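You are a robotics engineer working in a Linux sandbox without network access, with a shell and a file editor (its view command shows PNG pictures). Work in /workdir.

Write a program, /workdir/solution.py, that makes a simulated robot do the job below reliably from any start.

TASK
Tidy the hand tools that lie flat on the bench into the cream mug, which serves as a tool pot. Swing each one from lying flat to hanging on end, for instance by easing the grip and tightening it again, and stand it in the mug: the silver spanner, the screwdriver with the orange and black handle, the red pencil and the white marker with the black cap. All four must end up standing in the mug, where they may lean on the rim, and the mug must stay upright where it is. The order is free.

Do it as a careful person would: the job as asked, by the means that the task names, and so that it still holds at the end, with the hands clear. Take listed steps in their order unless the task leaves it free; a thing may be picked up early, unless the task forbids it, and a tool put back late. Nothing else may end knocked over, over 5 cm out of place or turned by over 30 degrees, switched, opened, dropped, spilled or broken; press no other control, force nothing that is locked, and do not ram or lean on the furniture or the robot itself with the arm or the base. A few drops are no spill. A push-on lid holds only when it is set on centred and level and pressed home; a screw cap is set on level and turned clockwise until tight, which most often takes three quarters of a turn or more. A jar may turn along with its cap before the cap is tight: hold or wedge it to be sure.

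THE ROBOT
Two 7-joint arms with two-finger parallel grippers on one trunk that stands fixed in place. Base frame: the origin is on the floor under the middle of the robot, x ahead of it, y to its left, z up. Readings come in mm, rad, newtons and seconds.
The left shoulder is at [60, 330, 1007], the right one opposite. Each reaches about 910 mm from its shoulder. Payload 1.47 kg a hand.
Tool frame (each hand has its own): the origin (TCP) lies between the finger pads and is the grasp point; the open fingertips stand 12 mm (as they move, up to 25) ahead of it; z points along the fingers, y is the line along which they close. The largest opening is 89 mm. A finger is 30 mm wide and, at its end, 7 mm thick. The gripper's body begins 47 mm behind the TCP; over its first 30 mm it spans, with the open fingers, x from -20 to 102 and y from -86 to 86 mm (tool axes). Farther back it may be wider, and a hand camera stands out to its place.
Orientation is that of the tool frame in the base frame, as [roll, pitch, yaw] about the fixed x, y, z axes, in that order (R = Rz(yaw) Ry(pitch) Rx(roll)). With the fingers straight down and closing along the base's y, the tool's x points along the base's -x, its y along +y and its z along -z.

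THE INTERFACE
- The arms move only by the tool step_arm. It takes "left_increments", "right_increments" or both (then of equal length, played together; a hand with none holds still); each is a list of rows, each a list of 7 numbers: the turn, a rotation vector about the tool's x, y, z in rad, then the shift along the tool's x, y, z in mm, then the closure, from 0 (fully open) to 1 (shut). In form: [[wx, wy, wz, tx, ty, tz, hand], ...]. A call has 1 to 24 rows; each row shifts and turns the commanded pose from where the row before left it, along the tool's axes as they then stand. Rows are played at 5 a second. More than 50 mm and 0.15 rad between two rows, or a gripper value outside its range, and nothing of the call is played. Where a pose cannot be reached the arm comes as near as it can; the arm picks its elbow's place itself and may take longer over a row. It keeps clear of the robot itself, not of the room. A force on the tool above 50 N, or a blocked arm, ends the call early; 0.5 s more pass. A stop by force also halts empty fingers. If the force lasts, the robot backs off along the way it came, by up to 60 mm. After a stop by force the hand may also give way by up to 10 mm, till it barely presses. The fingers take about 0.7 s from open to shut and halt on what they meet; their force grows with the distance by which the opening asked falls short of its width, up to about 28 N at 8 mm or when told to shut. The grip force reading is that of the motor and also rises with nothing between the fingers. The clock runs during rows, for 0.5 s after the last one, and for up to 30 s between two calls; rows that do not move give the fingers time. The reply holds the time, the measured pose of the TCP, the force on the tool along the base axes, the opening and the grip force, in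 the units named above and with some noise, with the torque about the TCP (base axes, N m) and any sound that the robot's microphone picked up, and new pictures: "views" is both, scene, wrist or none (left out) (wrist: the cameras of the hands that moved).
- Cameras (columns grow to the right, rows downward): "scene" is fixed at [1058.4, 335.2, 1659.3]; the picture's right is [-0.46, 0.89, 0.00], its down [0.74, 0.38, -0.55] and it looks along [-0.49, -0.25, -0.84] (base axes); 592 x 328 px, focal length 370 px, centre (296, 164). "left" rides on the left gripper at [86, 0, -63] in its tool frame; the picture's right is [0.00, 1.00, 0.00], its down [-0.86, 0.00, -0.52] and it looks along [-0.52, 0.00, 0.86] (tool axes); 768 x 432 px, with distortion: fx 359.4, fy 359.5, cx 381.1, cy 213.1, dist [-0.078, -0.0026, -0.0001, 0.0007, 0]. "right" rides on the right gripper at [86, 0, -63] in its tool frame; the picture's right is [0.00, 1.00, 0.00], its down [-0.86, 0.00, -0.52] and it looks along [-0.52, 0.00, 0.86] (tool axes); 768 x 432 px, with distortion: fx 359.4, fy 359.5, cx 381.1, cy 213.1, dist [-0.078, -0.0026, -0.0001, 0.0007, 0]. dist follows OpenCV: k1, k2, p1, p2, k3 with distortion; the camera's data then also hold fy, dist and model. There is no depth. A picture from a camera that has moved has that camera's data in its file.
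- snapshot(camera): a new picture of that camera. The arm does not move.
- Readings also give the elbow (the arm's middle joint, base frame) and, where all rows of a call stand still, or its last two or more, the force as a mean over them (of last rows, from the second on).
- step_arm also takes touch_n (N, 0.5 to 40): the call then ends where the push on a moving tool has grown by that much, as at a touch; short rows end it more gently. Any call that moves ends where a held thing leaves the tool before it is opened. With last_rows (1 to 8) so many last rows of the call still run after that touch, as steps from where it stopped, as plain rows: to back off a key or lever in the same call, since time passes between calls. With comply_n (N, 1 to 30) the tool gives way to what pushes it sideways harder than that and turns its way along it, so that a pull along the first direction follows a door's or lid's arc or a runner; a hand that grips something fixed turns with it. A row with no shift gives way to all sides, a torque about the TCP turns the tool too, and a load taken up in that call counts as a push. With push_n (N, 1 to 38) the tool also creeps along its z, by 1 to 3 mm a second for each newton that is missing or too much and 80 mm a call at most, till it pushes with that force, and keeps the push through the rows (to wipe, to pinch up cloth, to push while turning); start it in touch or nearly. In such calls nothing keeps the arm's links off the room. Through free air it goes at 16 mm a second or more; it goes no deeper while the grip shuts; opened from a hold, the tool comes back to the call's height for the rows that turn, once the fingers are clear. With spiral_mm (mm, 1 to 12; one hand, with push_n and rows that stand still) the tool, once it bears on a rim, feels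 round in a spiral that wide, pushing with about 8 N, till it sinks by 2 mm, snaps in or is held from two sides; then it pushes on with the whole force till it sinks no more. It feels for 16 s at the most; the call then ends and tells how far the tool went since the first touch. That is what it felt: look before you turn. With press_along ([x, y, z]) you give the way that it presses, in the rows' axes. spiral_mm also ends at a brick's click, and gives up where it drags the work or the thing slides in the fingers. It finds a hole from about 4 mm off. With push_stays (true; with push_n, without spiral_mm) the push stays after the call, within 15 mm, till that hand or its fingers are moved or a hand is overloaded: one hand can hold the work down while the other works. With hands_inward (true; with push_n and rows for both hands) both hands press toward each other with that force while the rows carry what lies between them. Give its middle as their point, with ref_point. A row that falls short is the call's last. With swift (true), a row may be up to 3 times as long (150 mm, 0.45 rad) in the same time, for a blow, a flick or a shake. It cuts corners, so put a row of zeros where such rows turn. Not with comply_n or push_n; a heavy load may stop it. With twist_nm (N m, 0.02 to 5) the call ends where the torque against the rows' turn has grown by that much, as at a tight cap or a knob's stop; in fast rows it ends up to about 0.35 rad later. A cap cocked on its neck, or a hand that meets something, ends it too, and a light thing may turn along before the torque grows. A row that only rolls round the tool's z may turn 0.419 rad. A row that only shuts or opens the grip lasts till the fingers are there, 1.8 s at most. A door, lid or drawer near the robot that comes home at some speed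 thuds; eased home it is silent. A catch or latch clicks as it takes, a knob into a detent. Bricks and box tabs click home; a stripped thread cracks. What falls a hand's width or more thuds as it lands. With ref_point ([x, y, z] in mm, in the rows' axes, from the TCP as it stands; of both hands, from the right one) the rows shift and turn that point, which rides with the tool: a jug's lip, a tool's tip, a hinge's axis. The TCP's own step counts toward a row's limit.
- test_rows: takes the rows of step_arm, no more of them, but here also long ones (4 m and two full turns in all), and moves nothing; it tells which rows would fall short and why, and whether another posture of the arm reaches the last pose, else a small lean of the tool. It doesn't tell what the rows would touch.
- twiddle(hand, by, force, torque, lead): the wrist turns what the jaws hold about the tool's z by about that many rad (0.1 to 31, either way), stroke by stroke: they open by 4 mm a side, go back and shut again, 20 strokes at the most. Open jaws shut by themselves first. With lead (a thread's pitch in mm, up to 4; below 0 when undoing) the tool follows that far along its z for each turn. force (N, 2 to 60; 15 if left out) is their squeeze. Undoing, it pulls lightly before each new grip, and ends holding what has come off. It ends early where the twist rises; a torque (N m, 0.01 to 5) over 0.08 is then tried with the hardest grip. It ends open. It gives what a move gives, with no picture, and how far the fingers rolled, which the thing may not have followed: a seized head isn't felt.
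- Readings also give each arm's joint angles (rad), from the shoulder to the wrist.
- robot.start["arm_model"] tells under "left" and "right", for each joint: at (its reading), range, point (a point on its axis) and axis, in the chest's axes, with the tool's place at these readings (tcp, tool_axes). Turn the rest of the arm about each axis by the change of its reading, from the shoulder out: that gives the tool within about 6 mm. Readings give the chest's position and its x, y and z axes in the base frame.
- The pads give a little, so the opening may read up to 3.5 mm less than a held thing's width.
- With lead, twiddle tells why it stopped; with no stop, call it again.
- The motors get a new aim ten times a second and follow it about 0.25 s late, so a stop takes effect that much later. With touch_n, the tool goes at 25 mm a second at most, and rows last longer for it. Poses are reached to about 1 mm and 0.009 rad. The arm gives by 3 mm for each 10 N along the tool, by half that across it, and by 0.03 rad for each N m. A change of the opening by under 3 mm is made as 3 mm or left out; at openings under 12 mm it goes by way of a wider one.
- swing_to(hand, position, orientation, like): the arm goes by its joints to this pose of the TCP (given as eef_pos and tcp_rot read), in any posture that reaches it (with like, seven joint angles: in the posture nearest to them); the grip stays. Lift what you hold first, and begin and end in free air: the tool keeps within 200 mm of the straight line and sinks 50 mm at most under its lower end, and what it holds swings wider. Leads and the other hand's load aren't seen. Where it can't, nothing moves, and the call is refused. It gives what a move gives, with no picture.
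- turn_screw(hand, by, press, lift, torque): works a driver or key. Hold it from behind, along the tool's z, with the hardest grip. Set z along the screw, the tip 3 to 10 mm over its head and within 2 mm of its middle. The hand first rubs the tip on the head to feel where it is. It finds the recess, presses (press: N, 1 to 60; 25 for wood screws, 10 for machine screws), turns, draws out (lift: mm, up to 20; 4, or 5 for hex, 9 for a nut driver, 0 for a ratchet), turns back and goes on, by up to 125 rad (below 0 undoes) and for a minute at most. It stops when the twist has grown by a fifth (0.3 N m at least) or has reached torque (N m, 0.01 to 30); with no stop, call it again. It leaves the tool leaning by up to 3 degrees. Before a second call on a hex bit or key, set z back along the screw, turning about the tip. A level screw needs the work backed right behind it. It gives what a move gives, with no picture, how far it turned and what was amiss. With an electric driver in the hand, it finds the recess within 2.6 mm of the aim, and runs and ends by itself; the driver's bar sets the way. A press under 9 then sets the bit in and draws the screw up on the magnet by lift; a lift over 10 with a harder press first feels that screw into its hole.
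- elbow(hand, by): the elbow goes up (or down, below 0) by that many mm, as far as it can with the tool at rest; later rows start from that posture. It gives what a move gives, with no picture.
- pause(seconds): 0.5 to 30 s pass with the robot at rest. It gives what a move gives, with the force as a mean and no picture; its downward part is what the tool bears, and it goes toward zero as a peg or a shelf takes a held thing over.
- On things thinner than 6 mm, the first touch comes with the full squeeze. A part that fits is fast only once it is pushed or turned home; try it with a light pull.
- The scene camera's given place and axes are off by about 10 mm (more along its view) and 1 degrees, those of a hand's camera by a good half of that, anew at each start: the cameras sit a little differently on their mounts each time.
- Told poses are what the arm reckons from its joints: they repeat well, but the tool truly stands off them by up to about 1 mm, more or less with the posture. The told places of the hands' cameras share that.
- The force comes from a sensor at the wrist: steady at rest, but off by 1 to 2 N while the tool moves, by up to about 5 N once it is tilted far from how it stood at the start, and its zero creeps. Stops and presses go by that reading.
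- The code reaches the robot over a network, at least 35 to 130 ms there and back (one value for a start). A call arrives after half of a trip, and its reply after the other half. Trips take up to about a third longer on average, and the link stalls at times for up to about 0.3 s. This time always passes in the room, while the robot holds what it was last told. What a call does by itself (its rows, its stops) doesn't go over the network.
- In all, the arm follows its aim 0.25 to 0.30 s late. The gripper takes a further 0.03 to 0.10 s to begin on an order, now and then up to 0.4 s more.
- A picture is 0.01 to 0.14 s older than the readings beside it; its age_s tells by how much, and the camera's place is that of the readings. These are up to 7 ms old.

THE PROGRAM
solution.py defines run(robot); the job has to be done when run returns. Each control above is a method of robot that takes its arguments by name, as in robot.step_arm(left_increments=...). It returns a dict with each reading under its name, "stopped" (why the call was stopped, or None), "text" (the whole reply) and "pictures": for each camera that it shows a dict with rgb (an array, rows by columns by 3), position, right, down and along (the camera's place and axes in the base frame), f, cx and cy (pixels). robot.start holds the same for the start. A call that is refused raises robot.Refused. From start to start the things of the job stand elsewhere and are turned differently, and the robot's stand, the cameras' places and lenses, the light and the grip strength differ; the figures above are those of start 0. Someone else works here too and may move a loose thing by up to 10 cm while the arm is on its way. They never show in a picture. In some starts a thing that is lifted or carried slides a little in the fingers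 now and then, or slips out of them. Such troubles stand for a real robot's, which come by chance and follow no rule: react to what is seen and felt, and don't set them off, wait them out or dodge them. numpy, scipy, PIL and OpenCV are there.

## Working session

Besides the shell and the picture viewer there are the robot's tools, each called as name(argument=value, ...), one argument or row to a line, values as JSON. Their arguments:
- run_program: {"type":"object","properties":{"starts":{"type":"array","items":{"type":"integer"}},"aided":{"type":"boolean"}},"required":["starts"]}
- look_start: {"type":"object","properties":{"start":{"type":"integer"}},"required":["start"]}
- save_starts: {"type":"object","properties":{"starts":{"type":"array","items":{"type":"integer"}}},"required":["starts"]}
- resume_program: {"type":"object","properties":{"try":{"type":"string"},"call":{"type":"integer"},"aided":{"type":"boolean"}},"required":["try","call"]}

Start 0 reads:
clock: 0.0
left_eef_pos: [405.4, 224.3, 1093.4]
left_tcp_rot: [-3.141, 0.002, -3.14]
left_wrist_force: [0.0, 0.0, 0.0]
left_torque: [0.0, 0.0, 0.0]
left_width: 88.8
left_finger_force: 0.1
left_joint angles: [1.325, -0.597, -0.737, 2.046, -0.387, 1.562, -2.454]
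left_elbow: [62.3, 466.9, 1271.2]
right_eef_pos: [387.7, -57.6, 1077.5]
right_tcp_rot: [-3.141, 0.0, 3.142]
right_wrist_force: [0.0, 0.0, 0.0]
right_torque: [0.0, 0.0, 0.0]
right_width: 88.8
right_finger_force: 0.1
right_joint angles: [0.628, -0.18, 0.059, 1.916, 0.01, 1.403, -2.457]
right_elbow: [58.0, -328.1, 1305.0]
chest position: [0.1, 0.1, 1006.9]
chest axes: [[1.0, -0.0002, 0.0], [0.0002, 1.0, 0.0], [0.0, 0.0, 1.0]]
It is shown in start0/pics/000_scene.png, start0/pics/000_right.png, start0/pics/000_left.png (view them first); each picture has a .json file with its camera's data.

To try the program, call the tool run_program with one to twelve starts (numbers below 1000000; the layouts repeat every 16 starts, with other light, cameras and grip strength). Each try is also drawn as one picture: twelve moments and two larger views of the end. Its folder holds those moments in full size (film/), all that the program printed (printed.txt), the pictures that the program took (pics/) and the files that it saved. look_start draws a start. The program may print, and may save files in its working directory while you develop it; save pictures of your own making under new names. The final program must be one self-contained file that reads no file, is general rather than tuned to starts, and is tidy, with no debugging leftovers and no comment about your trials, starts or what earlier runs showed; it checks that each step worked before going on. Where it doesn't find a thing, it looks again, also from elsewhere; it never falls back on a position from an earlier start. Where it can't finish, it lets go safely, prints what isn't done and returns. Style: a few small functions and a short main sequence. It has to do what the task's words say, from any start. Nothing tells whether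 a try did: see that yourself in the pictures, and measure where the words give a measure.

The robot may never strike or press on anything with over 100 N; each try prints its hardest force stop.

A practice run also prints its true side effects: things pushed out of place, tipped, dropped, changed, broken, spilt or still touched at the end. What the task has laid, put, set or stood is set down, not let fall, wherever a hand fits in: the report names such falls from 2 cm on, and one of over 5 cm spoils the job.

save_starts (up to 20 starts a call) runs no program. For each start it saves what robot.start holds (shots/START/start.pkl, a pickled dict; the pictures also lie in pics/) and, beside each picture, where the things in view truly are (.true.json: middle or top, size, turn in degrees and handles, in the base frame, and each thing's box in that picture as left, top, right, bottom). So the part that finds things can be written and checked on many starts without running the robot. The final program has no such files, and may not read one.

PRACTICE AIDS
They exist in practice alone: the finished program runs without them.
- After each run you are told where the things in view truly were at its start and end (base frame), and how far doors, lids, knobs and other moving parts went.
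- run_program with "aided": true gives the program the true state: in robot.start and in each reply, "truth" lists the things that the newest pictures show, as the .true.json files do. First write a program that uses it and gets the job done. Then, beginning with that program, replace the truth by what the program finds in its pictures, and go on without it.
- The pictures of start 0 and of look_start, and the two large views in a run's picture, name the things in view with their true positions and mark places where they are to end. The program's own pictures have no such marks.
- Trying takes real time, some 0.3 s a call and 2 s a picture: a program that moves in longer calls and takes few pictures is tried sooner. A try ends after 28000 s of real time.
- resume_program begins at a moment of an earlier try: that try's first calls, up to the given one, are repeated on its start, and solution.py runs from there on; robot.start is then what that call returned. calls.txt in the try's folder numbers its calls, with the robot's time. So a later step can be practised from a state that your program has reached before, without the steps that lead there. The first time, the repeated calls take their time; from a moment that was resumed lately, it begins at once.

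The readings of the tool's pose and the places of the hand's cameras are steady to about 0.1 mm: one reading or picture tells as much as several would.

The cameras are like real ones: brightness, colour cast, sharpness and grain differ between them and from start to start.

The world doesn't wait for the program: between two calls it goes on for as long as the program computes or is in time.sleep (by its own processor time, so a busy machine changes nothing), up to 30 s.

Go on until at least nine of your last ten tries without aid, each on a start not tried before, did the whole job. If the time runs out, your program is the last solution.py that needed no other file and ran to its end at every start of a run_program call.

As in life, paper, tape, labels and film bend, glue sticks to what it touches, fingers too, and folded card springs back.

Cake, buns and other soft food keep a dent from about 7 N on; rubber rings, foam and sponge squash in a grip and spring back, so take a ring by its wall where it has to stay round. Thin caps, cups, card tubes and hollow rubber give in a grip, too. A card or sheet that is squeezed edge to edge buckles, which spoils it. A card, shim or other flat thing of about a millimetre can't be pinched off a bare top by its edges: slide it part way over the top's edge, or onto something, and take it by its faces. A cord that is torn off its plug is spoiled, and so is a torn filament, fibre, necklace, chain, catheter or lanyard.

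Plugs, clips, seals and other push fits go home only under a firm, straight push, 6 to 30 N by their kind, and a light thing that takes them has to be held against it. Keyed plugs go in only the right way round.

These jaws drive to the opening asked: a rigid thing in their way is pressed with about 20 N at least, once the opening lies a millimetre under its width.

```bash
cd /workdir; ls -laR . | head -50; cat start0/pics/*.json; nproc; python3 -c "import cv2, scipy, numpy; print(cv2.__version__, scipy.__version__, numpy.__version__)"
```

```text
.:
total 16
drwxr-xr-x  4 agent agent 4096 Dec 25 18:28 .
drwxr-xr-x 22 root  root  4096 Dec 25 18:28 ..
drwxr-xr-x  2 agent agent 4096 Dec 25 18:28 pics
drwxr-xr-x  3 agent agent 4096 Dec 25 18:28 start0

./pics:
total 8
drwxr-xr-x 2 agent agent 4096 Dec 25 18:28 .
drwxr-xr-x 4 agent agent 4096 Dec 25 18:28 ..

./start0:
total 12
drwxr-xr-x 3 agent agent 4096 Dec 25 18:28 .
drwxr-xr-x 4 agent agent 4096 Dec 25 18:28 ..
drwxr-xr-x 2 agent agent 4096 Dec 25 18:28 pics

./start0/pics:
total 1024
drwxr-xr-x 2 agent agent   4096 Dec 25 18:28 .
drwxr-xr-x 3 agent agent   4096 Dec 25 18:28 ..
-rw-r--r-- 1 agent agent    274 Jan  1  1970 000_left.json
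-rw-r--r-- 1 agent agent 402130 Jan  1  1970 000_left.png
-rw-r--r-- 1 agent agent    272 Jan  1  1970 000_right.json
-rw-r--r-- 1 agent agent 351004 Jan  1  1970 000_right.png
-rw-r--r-- 1 agent agent    196 Jan  1  1970 000_scene.json
-rw-r--r-- 1 agent agent 268231 Jan  1  1970 000_scene.png
{"position": [319.2, 223.2, 1157.7], "right": [-0.0008, 1.0, -0.0009], "down": [0.8546, 0.0011, 0.5193], "along": [0.5193, -0.0005, -0.8546], "f": 359.4, "cx": 381.1, "cy": 213.1, "fy": 359.5, "dist": [-0.078, -0.0026, -0.0001, 0.0007, 0], "model": "radial", "age_s": 0.018}{"position": [302.3, -57.8, 1141.1], "right": [0.0008, 1.0, -0.0012], "down": [0.8554, -0.0001, 0.518], "along": [0.518, -0.0015, -0.8554], "f": 359.4, "cx": 381.1, "cy": 213.1, "fy": 359.5, "dist": [-0.078, -0.0026, -0.0001, 0.0007, 0], "model": "radial", "age_s": 0.035}{"position": [1058.4, 335.2, 1659.3], "right": [-0.4552, 0.8904, 0.0], "down": [0.7439, 0.3803, -0.5495], "along": [-0.4893, -0.2502, -0.8355], "f": 370.1, "cx": 296.0, "cy": 164.0, "age_s": 0.03}2
4.12.0 1.16.1 2.3.5
```

View /workdir/start0/pics/000_scene.png

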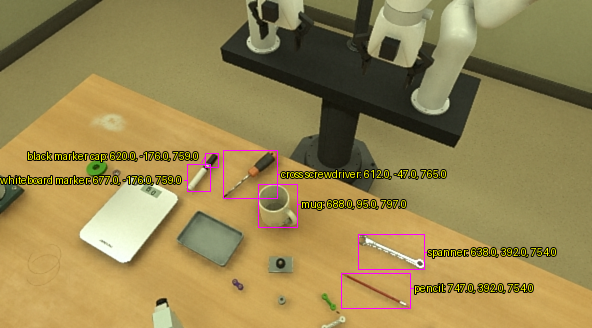

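View /workdir/start0/pics/000_right.png

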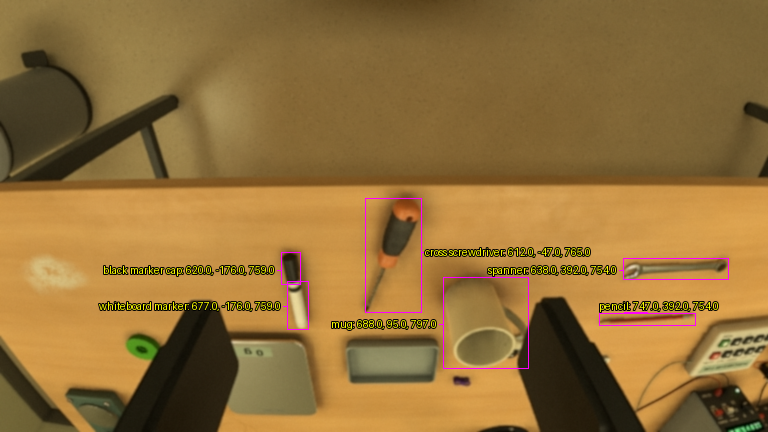

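View /workdir/start0/pics/000_left.png

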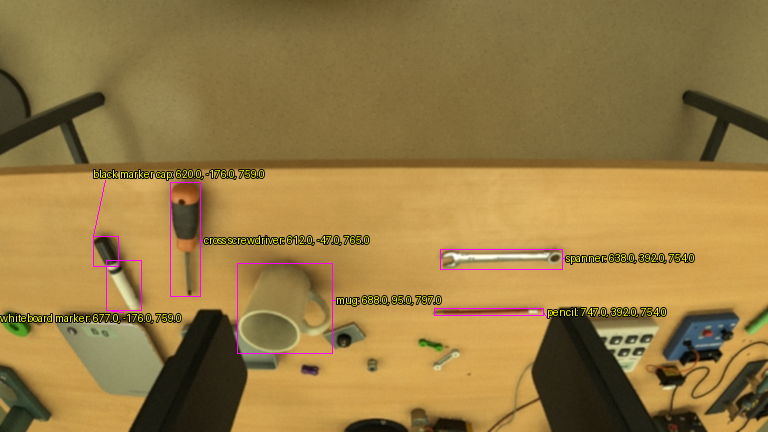

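save_starts(
  starts=[0,1,2,3,4,5,6,7,8,9,10,11,12,13,14,15],
)

```text
shots/0: start.pkl, pics/000_scene.true.json, pics/000_right.true.json, pics/000_left.true.json
shots/1: start.pkl, pics/000_scene.true.json, pics/000_right.true.json, pics/000_left.true.json
shots/2: start.pkl, pics/000_scene.true.json, pics/000_right.true.json, pics/000_left.true.json
shots/3: start.pkl, pics/000_scene.true.json, pics/000_right.true.json, pics/000_left.true.json
shots/4: start.pkl, pics/000_scene.true.json, pics/000_right.true.json, pics/000_left.true.json
shots/5: start.pkl, pics/000_scene.true.json, pics/000_right.true.json, pics/000_left.true.json
shots/6: start.pkl, pics/000_scene.true.json, pics/000_right.true.json, pics/000_left.true.json
shots/7: start.pkl, pics/000_scene.true.json, pics/000_right.true.json, pics/000_left.true.json
shots/8: start.pkl, pics/000_scene.true.json, pics/000_right.true.json, pics/000_left.true.json
shots/9: start.pkl, pics/000_scene.true.json, pics/000_right.true.json, pics/000_left.true.json
shots/10: start.pkl, pics/000_scene.true.json, pics/000_right.true.json, pics/000_left.true.json
shots/11: start.pkl, pics/000_scene.true.json, pics/000_right.true.json, pics/000_left.true.json
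shots/12: start.pkl, pics/000_scene.true.json, pics/000_right.true.json, pics/000_left.true.json
shots/13: start.pkl, pics/000_scene.true.json, pics/000_right.true.json, pics/000_left.true.json
shots/14: start.pkl, pics/000_scene.true.json, pics/000_right.true.json, pics/000_left.true.json
shots/15: start.pkl, pics/000_scene.true.json, pics/000_right.true.json, pics/000_left.true.json
```

```bash
cd /workdir; ls shots/0 shots/0/pics; cat shots/0/pics/000_scene.true.json; echo; python3 -c "
import pickle
d=pickle.load(open('shots/0/start.pkl','rb'))
for k,v in d.items():
    if k=='pictures':
        for c,p in v.items(): print(c,{a:(b.shape if hasattr(b,'shape') and a=='rgb' else b) for a,b in p.items()})
    else: print(k,repr(v))
"
```

```text
shots/0:
pics
start.pkl

shots/0/pics:
000_left.json
000_left.png
000_left.true.json
000_right.json
000_right.png
000_right.true.json
000_scene.json
000_scene.png
000_scene.true.json
{"time_s": 0.0, "things": [{"name": "spanner", "centre": [638.0, 392.0, 754.0], "size": [174.0, 30.0, 9.0], "yaw": -88.0, "tilt": 1, "foot_top_z": [748.0, 759.0], "handles": [[637.0, 391.0, 754.0]], "box": [358, 234, 424, 269]}, {"name": "mug", "centre": [688.0, 95.0, 797.0], "size": [116.0, 78.0, 95.0], "yaw": 77.0, "tilt": 0, "foot_top_z": [750.0, 845.0], "handles": [[700.0, 148.0, 805.0]], "box": [258, 184, 297, 227]}, {"name": "cross screwdriver", "centre": [612.0, -47.0, 765.0], "size": [204.0, 34.0, 31.0], "yaw": -16.0, "tilt": 0, "foot_top_z": [750.0, 781.0], "handles": [[558.0, -32.0, 765.0]], "box": [223, 150, 277, 198]}, {"name": "pencil", "centre": [747.0, 392.0, 754.0], "size": [172.0, 8.0, 8.0], "yaw": -89.0, "tilt": 0, "foot_top_z": [750.0, 758.0], "box": [341, 273, 410, 308]}, {"name": "whiteboard marker", "centre": [677.0, -176.0, 759.0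], "size": [17.0, 17.0, 112.0], "yaw": -90.0, "tilt": 89, "foot_top_z": [747.0, 771.0], "box": [187, 164, 210, 191]}, {"name": "black marker cap", "centre": [620.0, -176.0, 759.0], "size": [19.0, 22.0, 40.0], "yaw": -90.0, "tilt": 89, "foot_top_z": [744.0, 773.0], "box": [205, 153, 218, 167]}]}
stopped None
text 'clock: 0.0\nleft_eef_pos: [405.4, 224.3, 1093.4]\nleft_tcp_rot: [-3.141, 0.002, -3.14]\nleft_wrist_force: [0.0, 0.0, 0.0]\nleft_torque: [0.0, 0.0, 0.0]\nleft_width: 88.8\nleft_finger_force: 0.1\nleft_joint angles: [1.325, -0.597, -0.737, 2.046, -0.387, 1.562, -2.454]\nleft_elbow: [62.3, 466.9, 1271.2]\nright_eef_pos: [387.7, -57.6, 1077.5]\nright_tcp_rot: [-3.141, 0.0, 3.142]\nright_wrist_force: [0.0, 0.0, 0.0]\nright_torque: [0.0, 0.0, 0.0]\nright_width: 88.8\nright_finger_force: 0.1\nright_joint angles: [0.628, -0.18, 0.059, 1.916, 0.01, 1.403, -2.457]\nright_elbow: [58.0, -328.1, 1305.0]\nchest position: [0.1, 0.1, 1006.9]\nchest axes: [[1.0, -0.0002, 0.0], [0.0002, 1.0, 0.0], [0.0, 0.0, 1.0]]'
clock 0.0
left_eef_pos [405.4, 224.3, 1093.4]
left_tcp_rot [-3.141, 0.002, -3.14]
left_wrist_force [0.0, 0.0, 0.0]
left_torque [0.0, 0.0, 0.0]
left_width 88.8
left_finger_force 0.1
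left_joint angles [1.325, -0.597, -0.737, 2.046, -0.387, 1.562, -2.454]
left_elbow [62.3, 466.9, 1271.2]
right_eef_pos [387.7, -57.6, 1077.5]
right_tcp_rot [-3.141, 0.0, 3.142]
right_wrist_force [0.0, 0.0, 0.0]
right_torque [0.0, 0.0, 0.0]
right_width 88.8
right_finger_force 0.1
right_joint angles [0.628, -0.18, 0.059, 1.916, 0.01, 1.403, -2.457]
right_elbow [58.0, -328.1, 1305.0]
chest position [0.1, 0.1, 1006.9]
chest axes [[1.0, -0.0002, 0.0], [0.0002, 1.0, 0.0], [0.0, 0.0, 1.0]]
scene {'position': array([1058.4,  335.2, 1659.3]), 'right': array([-0.4552,  0.8904,  0.    ]), 'down': array([ 0.7439,  0.3803, -0.5495]), 'along': array([-0.4893, -0.2502, -0.8355]), 'f': 370.1, 'cx': 296.0, 'cy': 164.0, 'age_s': 0.03, 'rgb': (328, 592, 3)}
right {'position': array([ 302.3,  -57.8, 1141.1]), 'right': array([ 8.0e-04,  1.0e+00, -1.2e-03]), 'down': array([ 8.554e-01, -1.000e-04,  5.180e-01]), 'along': array([ 0.518 , -0.0015, -0.8554]), 'f': 359.4, 'cx': 381.1, 'cy': 213.1, 'fy': 359.5, 'dist': array([-0.078 , -0.0026, -0.0001,  0.0007,  0.    ]), 'model': 'radial', 'age_s': 0.035, 'rgb': (432, 768, 3)}
left {'position': array([ 319.2,  223.2, 1157.7]), 'right': array([-8.e-04,  1.e+00, -9.e-04]), 'down': array([0.8546, 0.0011, 0.5193]), 'along': array([ 5.193e-01, -5.000e-04, -8.546e-01]), 'f': 359.4, 'cx': 381.1, 'cy': 213.1, 'fy': 359.5, 'dist': array([-0.078 , -0.0026, -0.0001,  0.0007,  0.    ]), 'model': 'radial', 'age_s': 0.018, 'rgb': (432, 768, 3)}
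arm_model {'left': {'at': [1.3254, -0.5962, -0.73583, 2.0457, -0.38799, 1.56172, -2.45446], 'range': [[-3.05433, 3.05433], [-2.02458, 2.05949], [-3.05433, 3.05433], [-0.05236, 3.15905], [-3.05433, 3.05433], [-1.65806, 3.10669], [-3.05433, 3.05433]], 'point': [[60.0, 330.0, 0.0], [60.0, 330.0, 0.0], [20.0, 489.6, 242.4], [62.0, 466.9, 264.3], [346.1, 272.3, 333.3], [346.1, 272.3, 333.3], [405.1, 224.3, 236.4]], 'axis': [[0.0, 0.0, -1.0], [0.97, 0.243, 0.0], [0.1365, -0.5447, -0.8274], [0.584, 0.7189, -0.377], [-0.774, 0.6331, 0.0082], [0.6331, 0.774, 0.0015], [-0.0017, -0.0005, 1.0]], 'slides': [False, False, False, False, False, False, False], 'tcp': [405.3, 224.4, 86.6], 'tool_axes': [[-1.0, -0.0016, -0.0017], [-0.0016, 1.0, 0.0005], [0.0017, 0.0005, -1.0]]}, 'right': {'at': [0.62779, -0.17925, 0.05934, 1.91602, 0.01047, 1.40394, -2.45707], 'range': [[-3.05433, 3.05433], [-2.02458, 2.05949], [-3.05433, 3.05433], [-0.05236, 3.15905], [-3.05433, 3.05433], [-1.65806, 3.10669], [-3.05433, 3.05433]], 'point': [[60.0, -330.0, 0.0], [60.0, -330.0, 0.0], [17.7, -360.7, 288.3], [57.6, -327.9, 297.6], [328.8, -105.6, 317.4], [328.8, -105.6, 317.4], [387.7, -57.5, 220.4]], 'axis': [[0.0, 0.0, 1.0], [-0.5873, 0.8093, 0.0], [-0.1443, -0.1047, 0.984], [-0.6335, 0.7736, -0.0106], [0.7641, 0.6235, -0.1655], [-0.6322, 0.7748, -0.0002], [0.0005, 0.0002, -1.0]], 'slides': [False, False, False, False, False, False, False], 'tcp': [387.8, -57.5, 70.6], 'tool_axes': [[-1.0, 0.0001, -0.0005], [0.0001, 1.0, 0.0002], [0.0005, 0.0002, -1.0]]}}
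```

```bash
cd /workdir; mkdir -p tmp; python3 -c "
import cv2, numpy as np
for c in ['scene','left','right']:
  ims=[cv2.imread(f'shots/{i}/pics/000_{c}.png') for i in range(16)]
  for h in range(2):
    rows=[np.hstack(ims[h*8+r*2:h*8+r*2+2]) for r in range(4)]
    cv2.imwrite(f'tmp/all_{c}{h}.png',np.vstack(rows))
"
```

```text
(no output)
```

View /workdir/tmp/all_scene0.png

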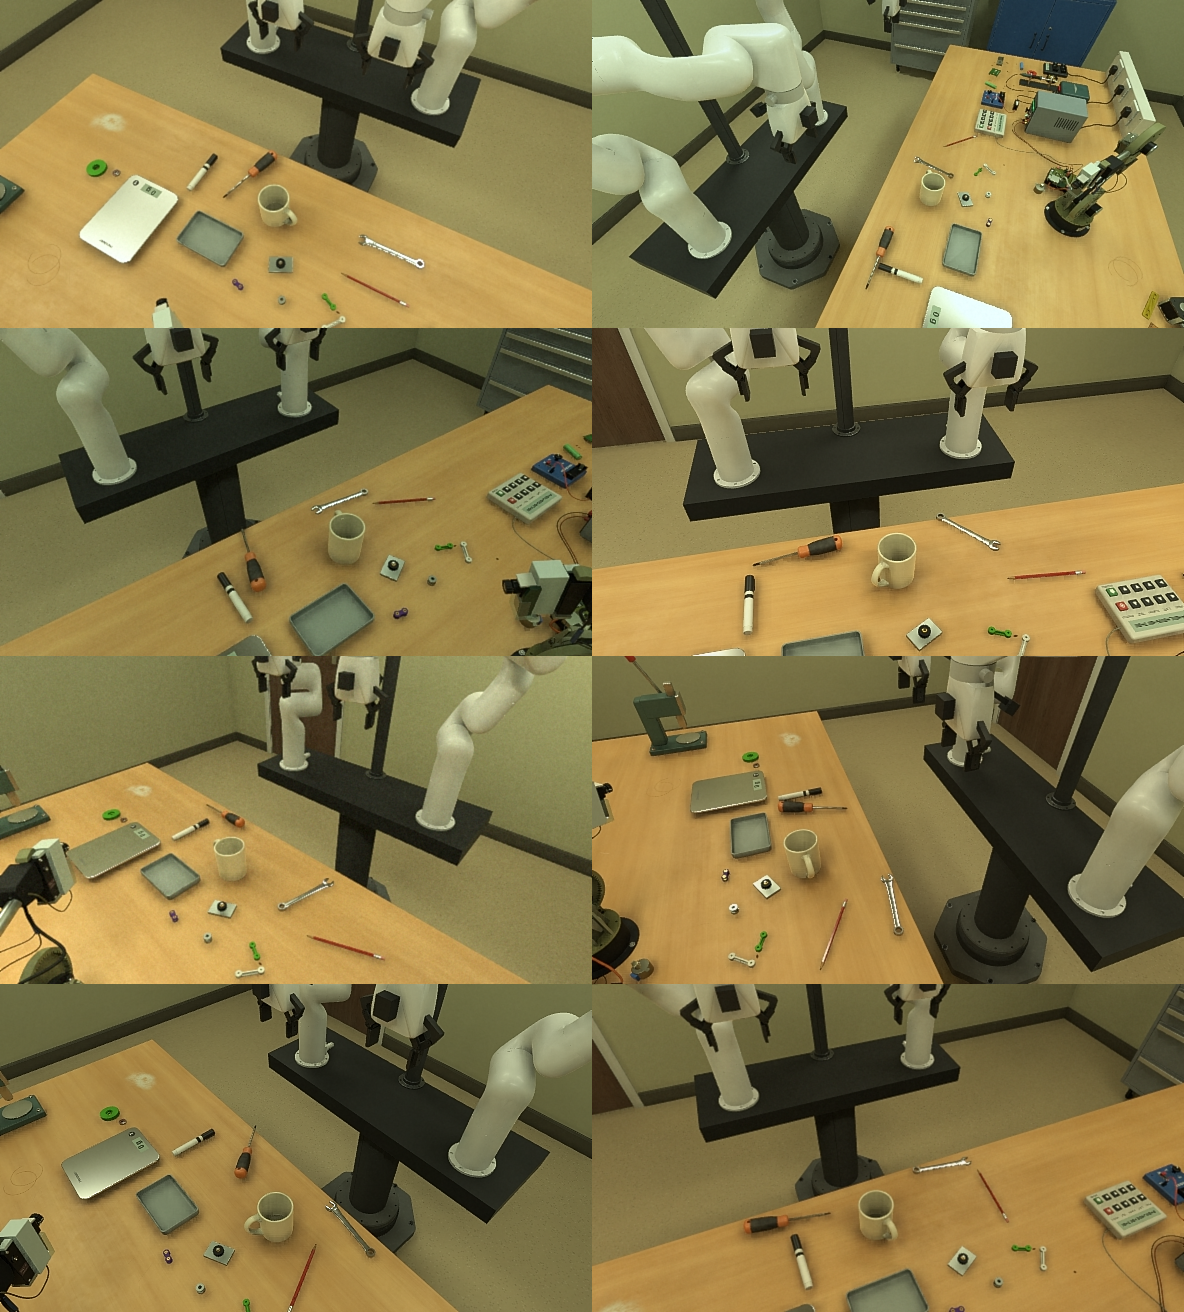

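View /workdir/tmp/all_scene1.png

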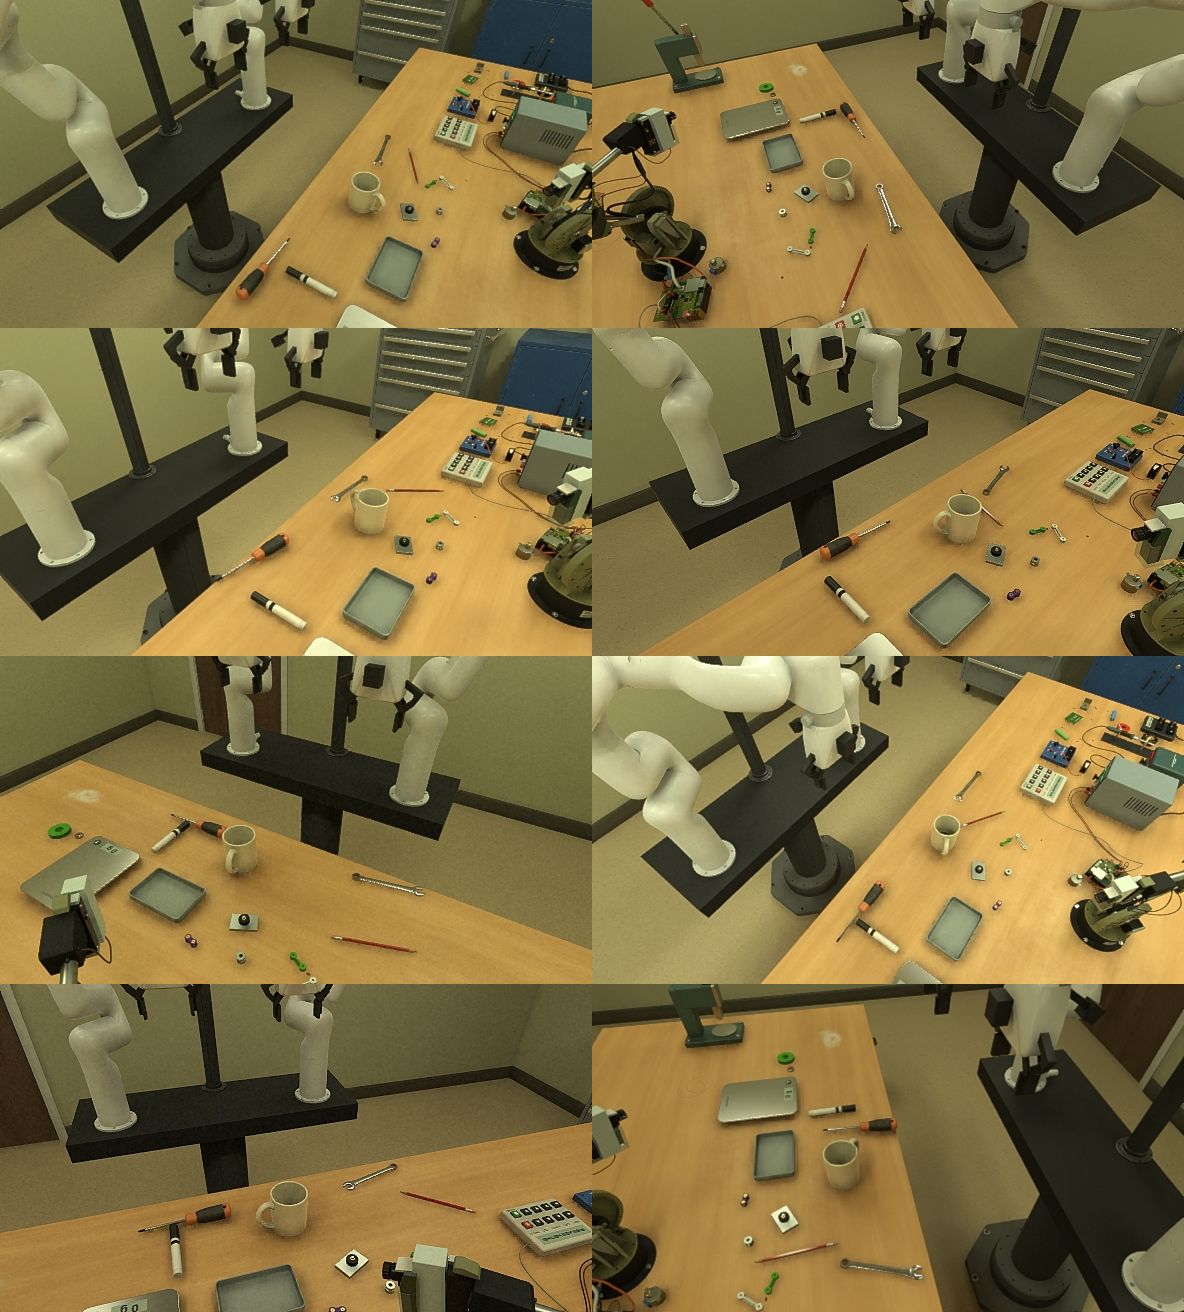

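```bash
cd /workdir; python3 -c "
import json,pickle
for i in range(16):
    T={}
    for c in ['scene','left','right']:
        for t in json.load(open(f'shots/{i}/pics/000_{c}.true.json'))['things']: T[t['name']]=t
    d=pickle.load(open(f'shots/{i}/start.pkl','rb'))
    print(i,d['left_eef_pos'],d['right_eef_pos'],d['chest position'],d['pictures']['scene']['position'])
    for n,t in sorted(T.items()): print('   ',n[:12].ljust(12),t['centre'],t['size'],t['yaw'],t['foot_top_z'],t.get('handles',''))
"
```

```text
0 [405.4, 224.3, 1093.4] [387.7, -57.6, 1077.5] [0.1, 0.1, 1006.9] [1058.4  335.2 1659.3]
    black marker [620.0, -176.0, 759.0] [19.0, 22.0, 40.0] -90.0 [744.0, 773.0] 
    cross screwd [612.0, -47.0, 765.0] [204.0, 34.0, 31.0] -16.0 [750.0, 781.0] [[558.0, -32.0, 765.0]]
    mug          [688.0, 95.0, 797.0] [116.0, 78.0, 95.0] 77.0 [750.0, 845.0] [[700.0, 148.0, 805.0]]
    pencil       [747.0, 392.0, 754.0] [172.0, 8.0, 8.0] -89.0 [750.0, 758.0] 
    spanner      [638.0, 392.0, 754.0] [174.0, 30.0, 9.0] -88.0 [748.0, 759.0] [[637.0, 391.0, 754.0]]
    whiteboard m [677.0, -176.0, 759.0] [17.0, 17.0, 112.0] -90.0 [747.0, 771.0] 
1 [328.6, 627.1, 1092.1] [364.5, -143.2, 1105.2] [-0.0, 0.0, 1007.1] [ 726.1 -544.1 1609.4]
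    black marker [620.0, -226.0, 759.0] [19.0, 22.0, 40.0] -90.0 [744.0, 773.0] 
    cross screwd [590.0, -200.0, 765.0] [204.0, 34.0, 31.0] -90.0 [750.0, 781.0] [[590.0, -144.0, 765.0]]
    mug          [672.0, 90.0, 797.0] [116.0, 78.0, 95.0] 116.0 [750.0, 845.0] [[648.0, 138.0, 805.0]]
    pencil       [731.0, 406.0, 754.0] [172.0, 8.0, 8.0] -136.0 [750.0, 758.0] 
    spanner      [656.0, 217.0, 754.0] [174.0, 30.0, 9.0] 166.0 [748.0, 759.0] [[656.0, 218.0, 754.0]]
    whiteboard m [677.0, -226.0, 759.0] [17.0, 17.0, 112.0] -90.0 [747.0, 771.0] 
2 [364.0, 144.9, 1083.2] [365.0, -141.6, 1108.3] [0.0, 0.1, 1007.0] [1092.2 -342.  1453.6]
    black marker [620.0, -226.0, 759.0] [19.0, 22.0, 40.0] -90.0 [744.0, 773.0] 
    cross screwd [587.0, -146.0, 765.0] [204.0, 34.0, 31.0] 165.0 [750.0, 781.0] [[641.0, -161.0, 765.0]]
    mug          [684.0, 54.0, 797.0] [116.0, 78.0, 95.0] 159.0 [750.0, 845.0] [[634.0, 73.0, 805.0]]
    pencil       [658.0, 294.0, 754.0] [172.0, 8.0, 8.0] -118.0 [750.0, 758.0] 
    spanner      [560.0, 150.0, 754.0] [174.0, 30.0, 9.0] -98.0 [748.0, 759.0] [[559.0, 149.0, 754.0]]
    whiteboard m [677.0, -226.0, 759.0] [17.0, 17.0, 112.0] -90.0 [747.0, 771.0] 
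3 [405.7, 223.1, 1099.6] [360.1, -154.0, 1148.7] [-0.0, -0.0, 1007.3] [1062.8  -82.5 1514.5]
    black marker [470.0, -276.0, 759.0] [19.0, 22.0, 40.0] -90.0 [744.0, 773.0] 
    cross screwd [404.0, -171.0, 765.0] [204.0, 34.0, 31.0] -84.0 [750.0, 781.0] [[398.0, -115.0, 765.0]]
    mug          [511.0, 23.0, 797.0] [116.0, 78.0, 95.0] -51.0 [750.0, 845.0] [[545.0, -18.0, 805.0]]
    pencil       [566.0, 359.0, 754.0] [172.0, 8.0, 8.0] -96.0 [750.0, 758.0] 
    short printe [675.0, 205.0, 754.0] [45.0, 14.0, 9.0] -114.0 [750.0, 759.0] 
    spanner      [408.0, 231.0, 754.0] [174.0, 30.0, 9.0] 41.0 [748.0, 759.0] [[409.0, 231.0, 754.0]]
    thumb nut    [650.0, 60.0, 764.0] [24.0, 23.0, 11.0] -63.0 [758.0, 769.0] 
    whiteboard m [527.0, -276.0, 759.0] [17.0, 17.0, 112.0] -90.0 [747.0, 771.0] 
4 [360.2, 152.0, 1126.1] [374.2, -116.2, 1156.6] [-0.1, 0.1, 1007.1] [1095.8  618.4 1396.4]
    cross screwd [541.0, -219.0, 765.0] [204.0, 34.0, 31.0] -90.0 [750.0, 781.0] [[541.0, -163.0, 765.0]]
    mug          [697.0, 7.0, 797.0] [116.0, 78.0, 95.0] -92.0 [750.0, 845.0] [[695.0, -47.0, 805.0]]
    pencil       [685.0, 395.0, 754.0] [172.0, 8.0, 8.0] -67.0 [750.0, 758.0] 
    spanner      [624.0, 231.0, 754.0] [174.0, 30.0, 9.0] 167.0 [748.0, 759.0] [[623.0, 232.0, 754.0]]
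    whiteboard m [677.0, -226.0, 759.0] [17.0, 17.0, 112.0] -90.0 [747.0, 771.0] 
5 [369.5, 129.5, 1081.0] [358.6, -156.6, 1095.4] [-0.1, -0.0, 1007.1] [ 715.7  676.8 1454.3]
    black marker [620.0, -276.0, 759.0] [19.0, 22.0, 40.0] -90.0 [744.0, 773.0] 
    cross screwd [641.0, -196.0, 765.0] [204.0, 34.0, 31.0] 163.0 [750.0, 781.0] [[695.0, -212.0, 765.0]]
    mug          [699.0, 43.0, 797.0] [116.0, 78.0, 95.0] 96.0 [750.0, 845.0] [[694.0, 96.0, 805.0]]
    pencil       [674.0, 230.0, 754.0] [172.0, 8.0, 8.0] 59.0 [750.0, 758.0] 
    spanner      [531.0, 200.0, 754.0] [174.0, 30.0, 9.0] -100.0 [748.0, 759.0] [[530.0, 199.0, 754.0]]
    whiteboard m [677.0, -276.0, 759.0] [17.0, 17.0, 112.0] -90.0 [747.0, 771.0] 
6 [344.2, 185.4, 1149.0] [373.7, -118.5, 1087.1] [0.1, 0.1, 1007.0] [ 873.5  523.9 1524.4]
    black marker [570.0, -226.0, 759.0] [19.0, 22.0, 40.0] -90.0 [744.0, 773.0] 
    cross screwd [516.0, -100.0, 765.0] [204.0, 34.0, 31.0] -138.0 [750.0, 781.0] [[558.0, -62.0, 765.0]]
    mug          [627.0, 141.0, 797.0] [116.0, 78.0, 95.0] -16.0 [750.0, 845.0] [[679.0, 127.0, 805.0]]
    pencil       [648.0, 279.0, 754.0] [172.0, 8.0, 8.0] -153.0 [750.0, 758.0] 
    spanner      [480.0, 260.0, 754.0] [174.0, 30.0, 9.0] -98.0 [748.0, 759.0] [[479.0, 259.0, 754.0]]
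    whiteboard m [627.0, -226.0, 759.0] [17.0, 17.0, 112.0] -90.0 [747.0, 771.0] 
7 [361.7, 150.4, 1096.0] [421.3, -269.9, 1146.7] [0.0, -0.0, 1007.2] [1161.5 -270.1 1548.8]
    cross screwd [602.0, -279.0, 765.0] [204.0, 34.0, 31.0] 82.0 [750.0, 781.0] [[594.0, -335.0, 765.0]]
    mug          [710.0, -84.0, 797.0] [116.0, 78.0, 95.0] 14.0 [750.0, 845.0] [[762.0, -71.0, 805.0]]
    pencil       [718.0, 229.0, 754.0] [172.0, 8.0, 8.0] 173.0 [750.0, 758.0] 
    spanner      [580.0, 155.0, 754.0] [174.0, 30.0, 9.0] 82.0 [748.0, 759.0] [[581.0, 156.0, 754.0]]
    whiteboard m [727.0, -276.0, 759.0] [17.0, 17.0, 112.0] -90.0 [747.0, 771.0] 
8 [361.1, 151.4, 1146.4] [366.5, -137.5, 1159.4] [-0.0, 0.1, 1007.2] [ 856.3 -630.9 1502.8]
    cross screwd [550.0, -294.0, 765.0] [204.0, 34.0, 31.0] 87.0 [750.0, 781.0] [[548.0, -351.0, 765.0]]
    mug          [688.0, 15.0, 797.0] [116.0, 78.0, 95.0] -21.0 [750.0, 845.0] [[738.0, -4.0, 805.0]]
    pencil       [752.0, 264.0, 754.0] [172.0, 8.0, 8.0] -64.0 [750.0, 758.0] 
    spanner      [638.0, 290.0, 754.0] [174.0, 30.0, 9.0] -82.0 [748.0, 759.0] [[637.0, 289.0, 754.0]]
    whiteboard m [677.0, -276.0, 759.0] [17.0, 17.0, 112.0] -90.0 [747.0, 771.0] 
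9 [395.8, 239.8, 1076.4] [377.2, -104.0, 1084.3] [-0.0, 0.1, 1007.0] [ 842.   721.4 1463.1]
    black marker [620.0, -276.0, 759.0] [19.0, 22.0, 40.0] -90.0 [744.0, 773.0] 
    cross screwd [562.0, -194.0, 765.0] [204.0, 34.0, 31.0] 92.0 [750.0, 781.0] [[564.0, -251.0, 765.0]]
    mug          [705.0, 111.0, 797.0] [116.0, 78.0, 95.0] 99.0 [750.0, 845.0] [[697.0, 163.0, 805.0]]
    pencil       [765.0, 353.0, 754.0] [172.0, 8.0, 8.0] -132.0 [750.0, 758.0] 
    spanner      [614.0, 204.0, 754.0] [174.0, 30.0, 9.0] 83.0 [748.0, 759.0] [[615.0, 204.0, 754.0]]
    whiteboard m [677.0, -276.0, 759.0] [17.0, 17.0, 112.0] -90.0 [747.0, 771.0] 
10 [377.8, 267.3, 1076.5] [386.3, -65.6, 1166.0] [0.1, -0.0, 1006.9] [ 903.  -515.4 1370.5]
    cross screwd [480.0, -96.0, 765.0] [204.0, 34.0, 31.0] -104.0 [750.0, 781.0] [[493.0, -41.0, 765.0]]
    mug          [628.0, 187.0, 797.0] [116.0, 78.0, 95.0] 161.0 [750.0, 845.0] [[578.0, 204.0, 805.0]]
    pencil       [687.0, 407.0, 754.0] [172.0, 8.0, 8.0] 34.0 [750.0, 758.0] 
    spanner      [521.0, 305.0, 754.0] [174.0, 30.0, 9.0] -98.0 [748.0, 759.0] [[520.0, 304.0, 754.0]]
    whiteboard m [627.0, -176.0, 759.0] [17.0, 17.0, 112.0] -90.0 [747.0, 771.0] 
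11 [418.7, 197.9, 1082.0] [372.4, -120.5, 1087.7] [-0.2, 0.0, 1007.0] [1000.7 -508.8 1391.5]
    black marker [570.0, -276.0, 759.0] [19.0, 22.0, 40.0] -90.0 [744.0, 773.0] 
    cross screwd [493.0, -148.0, 765.0] [204.0, 34.0, 31.0] 87.0 [750.0, 781.0] [[490.0, -205.0, 765.0]]
    mug          [640.0, 39.0, 797.0] [116.0, 78.0, 95.0] -114.0 [750.0, 845.0] [[618.0, -10.0, 805.0]]
    pencil       [620.0, 176.0, 754.0] [172.0, 8.0, 8.0] -15.0 [750.0, 758.0] 
    spanner      [576.0, 313.0, 754.0] [174.0, 30.0, 9.0] 104.0 [748.0, 759.0] [[577.0, 314.0, 754.0]]
    whiteboard m [627.0, -276.0, 759.0] [17.0, 17.0, 112.0] -90.0 [747.0, 771.0] 
12 [415.3, 280.2, 1118.5] [383.6, -77.7, 1123.6] [0.1, 0.0, 1006.8] [1149.5  488.9 1418.6]
    black marker [570.0, -175.0, 759.0] [19.0, 22.0, 40.0] -90.0 [744.0, 773.0] 
    cross screwd [540.0, -150.0, 765.0] [204.0, 34.0, 31.0] -90.0 [750.0, 781.0] [[540.0, -94.0, 765.0]]
    mug          [618.0, 51.0, 797.0] [116.0, 78.0, 95.0] 14.0 [750.0, 845.0] [[670.0, 64.0, 805.0]]
    pencil       [664.0, 419.0, 754.0] [172.0, 8.0, 8.0] 108.0 [750.0, 758.0] 
    spanner      [487.0, 394.0, 754.0] [174.0, 30.0, 9.0] 102.0 [748.0, 759.0] [[487.0, 395.0, 754.0]]
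    whiteboard m [627.0, -176.0, 759.0] [17.0, 17.0, 112.0] -90.0 [747.0, 771.0] 
13 [342.8, 189.3, 1165.0] [386.2, -65.2, 1112.3] [0.0, 0.2, 1007.0] [ 774.5 -415.4 1634.4]
    black marker [570.0, -226.0, 759.0] [19.0, 22.0, 40.0] -90.0 [744.0, 773.0] 
    cross screwd [540.0, -200.0, 765.0] [204.0, 34.0, 31.0] -90.0 [750.0, 781.0] [[540.0, -144.0, 765.0]]
    mug          [617.0, 122.0, 797.0] [116.0, 78.0, 95.0] -59.0 [750.0, 845.0] [[645.0, 76.0, 805.0]]
    pencil       [674.0, 296.0, 754.0] [172.0, 8.0, 8.0] 58.0 [750.0, 758.0] 
    spanner      [565.0, 400.0, 754.0] [174.0, 30.0, 9.0] -92.0 [748.0, 759.0] [[564.0, 399.0, 754.0]]
    whiteboard m [627.0, -226.0, 759.0] [17.0, 17.0, 112.0] -90.0 [747.0, 771.0] 
14 [346.5, 182.7, 1120.8] [376.3, -110.4, 1158.0] [0.2, 0.0, 1006.9] [1258.7  -94.4 1397.1]
    cross screwd [590.0, -150.0, 765.0] [204.0, 34.0, 31.0] -90.0 [750.0, 781.0] [[590.0, -94.0, 765.0]]
    mug          [662.0, 52.0, 797.0] [116.0, 78.0, 95.0] -80.0 [750.0, 845.0] [[671.0, 0.0, 805.0]]
    pencil       [690.0, 430.0, 754.0] [172.0, 8.0, 8.0] -131.0 [750.0, 758.0] 
    spanner      [556.0, 321.0, 754.0] [174.0, 30.0, 9.0] -76.0 [748.0, 759.0] [[556.0, 320.0, 754.0]]
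    whiteboard m [677.0, -176.0, 759.0] [17.0, 17.0, 112.0] -90.0 [747.0, 771.0] 
15 [376.3, 109.2, 1154.4] [406.2, -221.8, 1100.3] [-0.0, -0.0, 1006.8] [ 634.   555.8 1523.2]
    black marker [620.0, -276.0, 759.0] [19.0, 22.0, 40.0] -90.0 [744.0, 773.0] 
    cross screwd [598.0, -194.0, 765.0] [204.0, 34.0, 31.0] -6.0 [750.0, 781.0] [[542.0, -188.0, 765.0]]
    mug          [647.0, -52.0, 797.0] [116.0, 78.0, 95.0] -126.0 [750.0, 845.0] [[615.0, -95.0, 805.0]]
    pencil       [773.0, 146.0, 754.0] [172.0, 8.0, 8.0] 5.0 [750.0, 758.0] 
    spanner      [603.0, 211.0, 754.0] [174.0, 30.0, 9.0] 163.0 [748.0, 759.0] [[603.0, 212.0, 754.0]]
    whiteboard m [677.0, -276.0, 759.0] [17.0, 17.0, 112.0] -90.0 [747.0, 771.0] 
```

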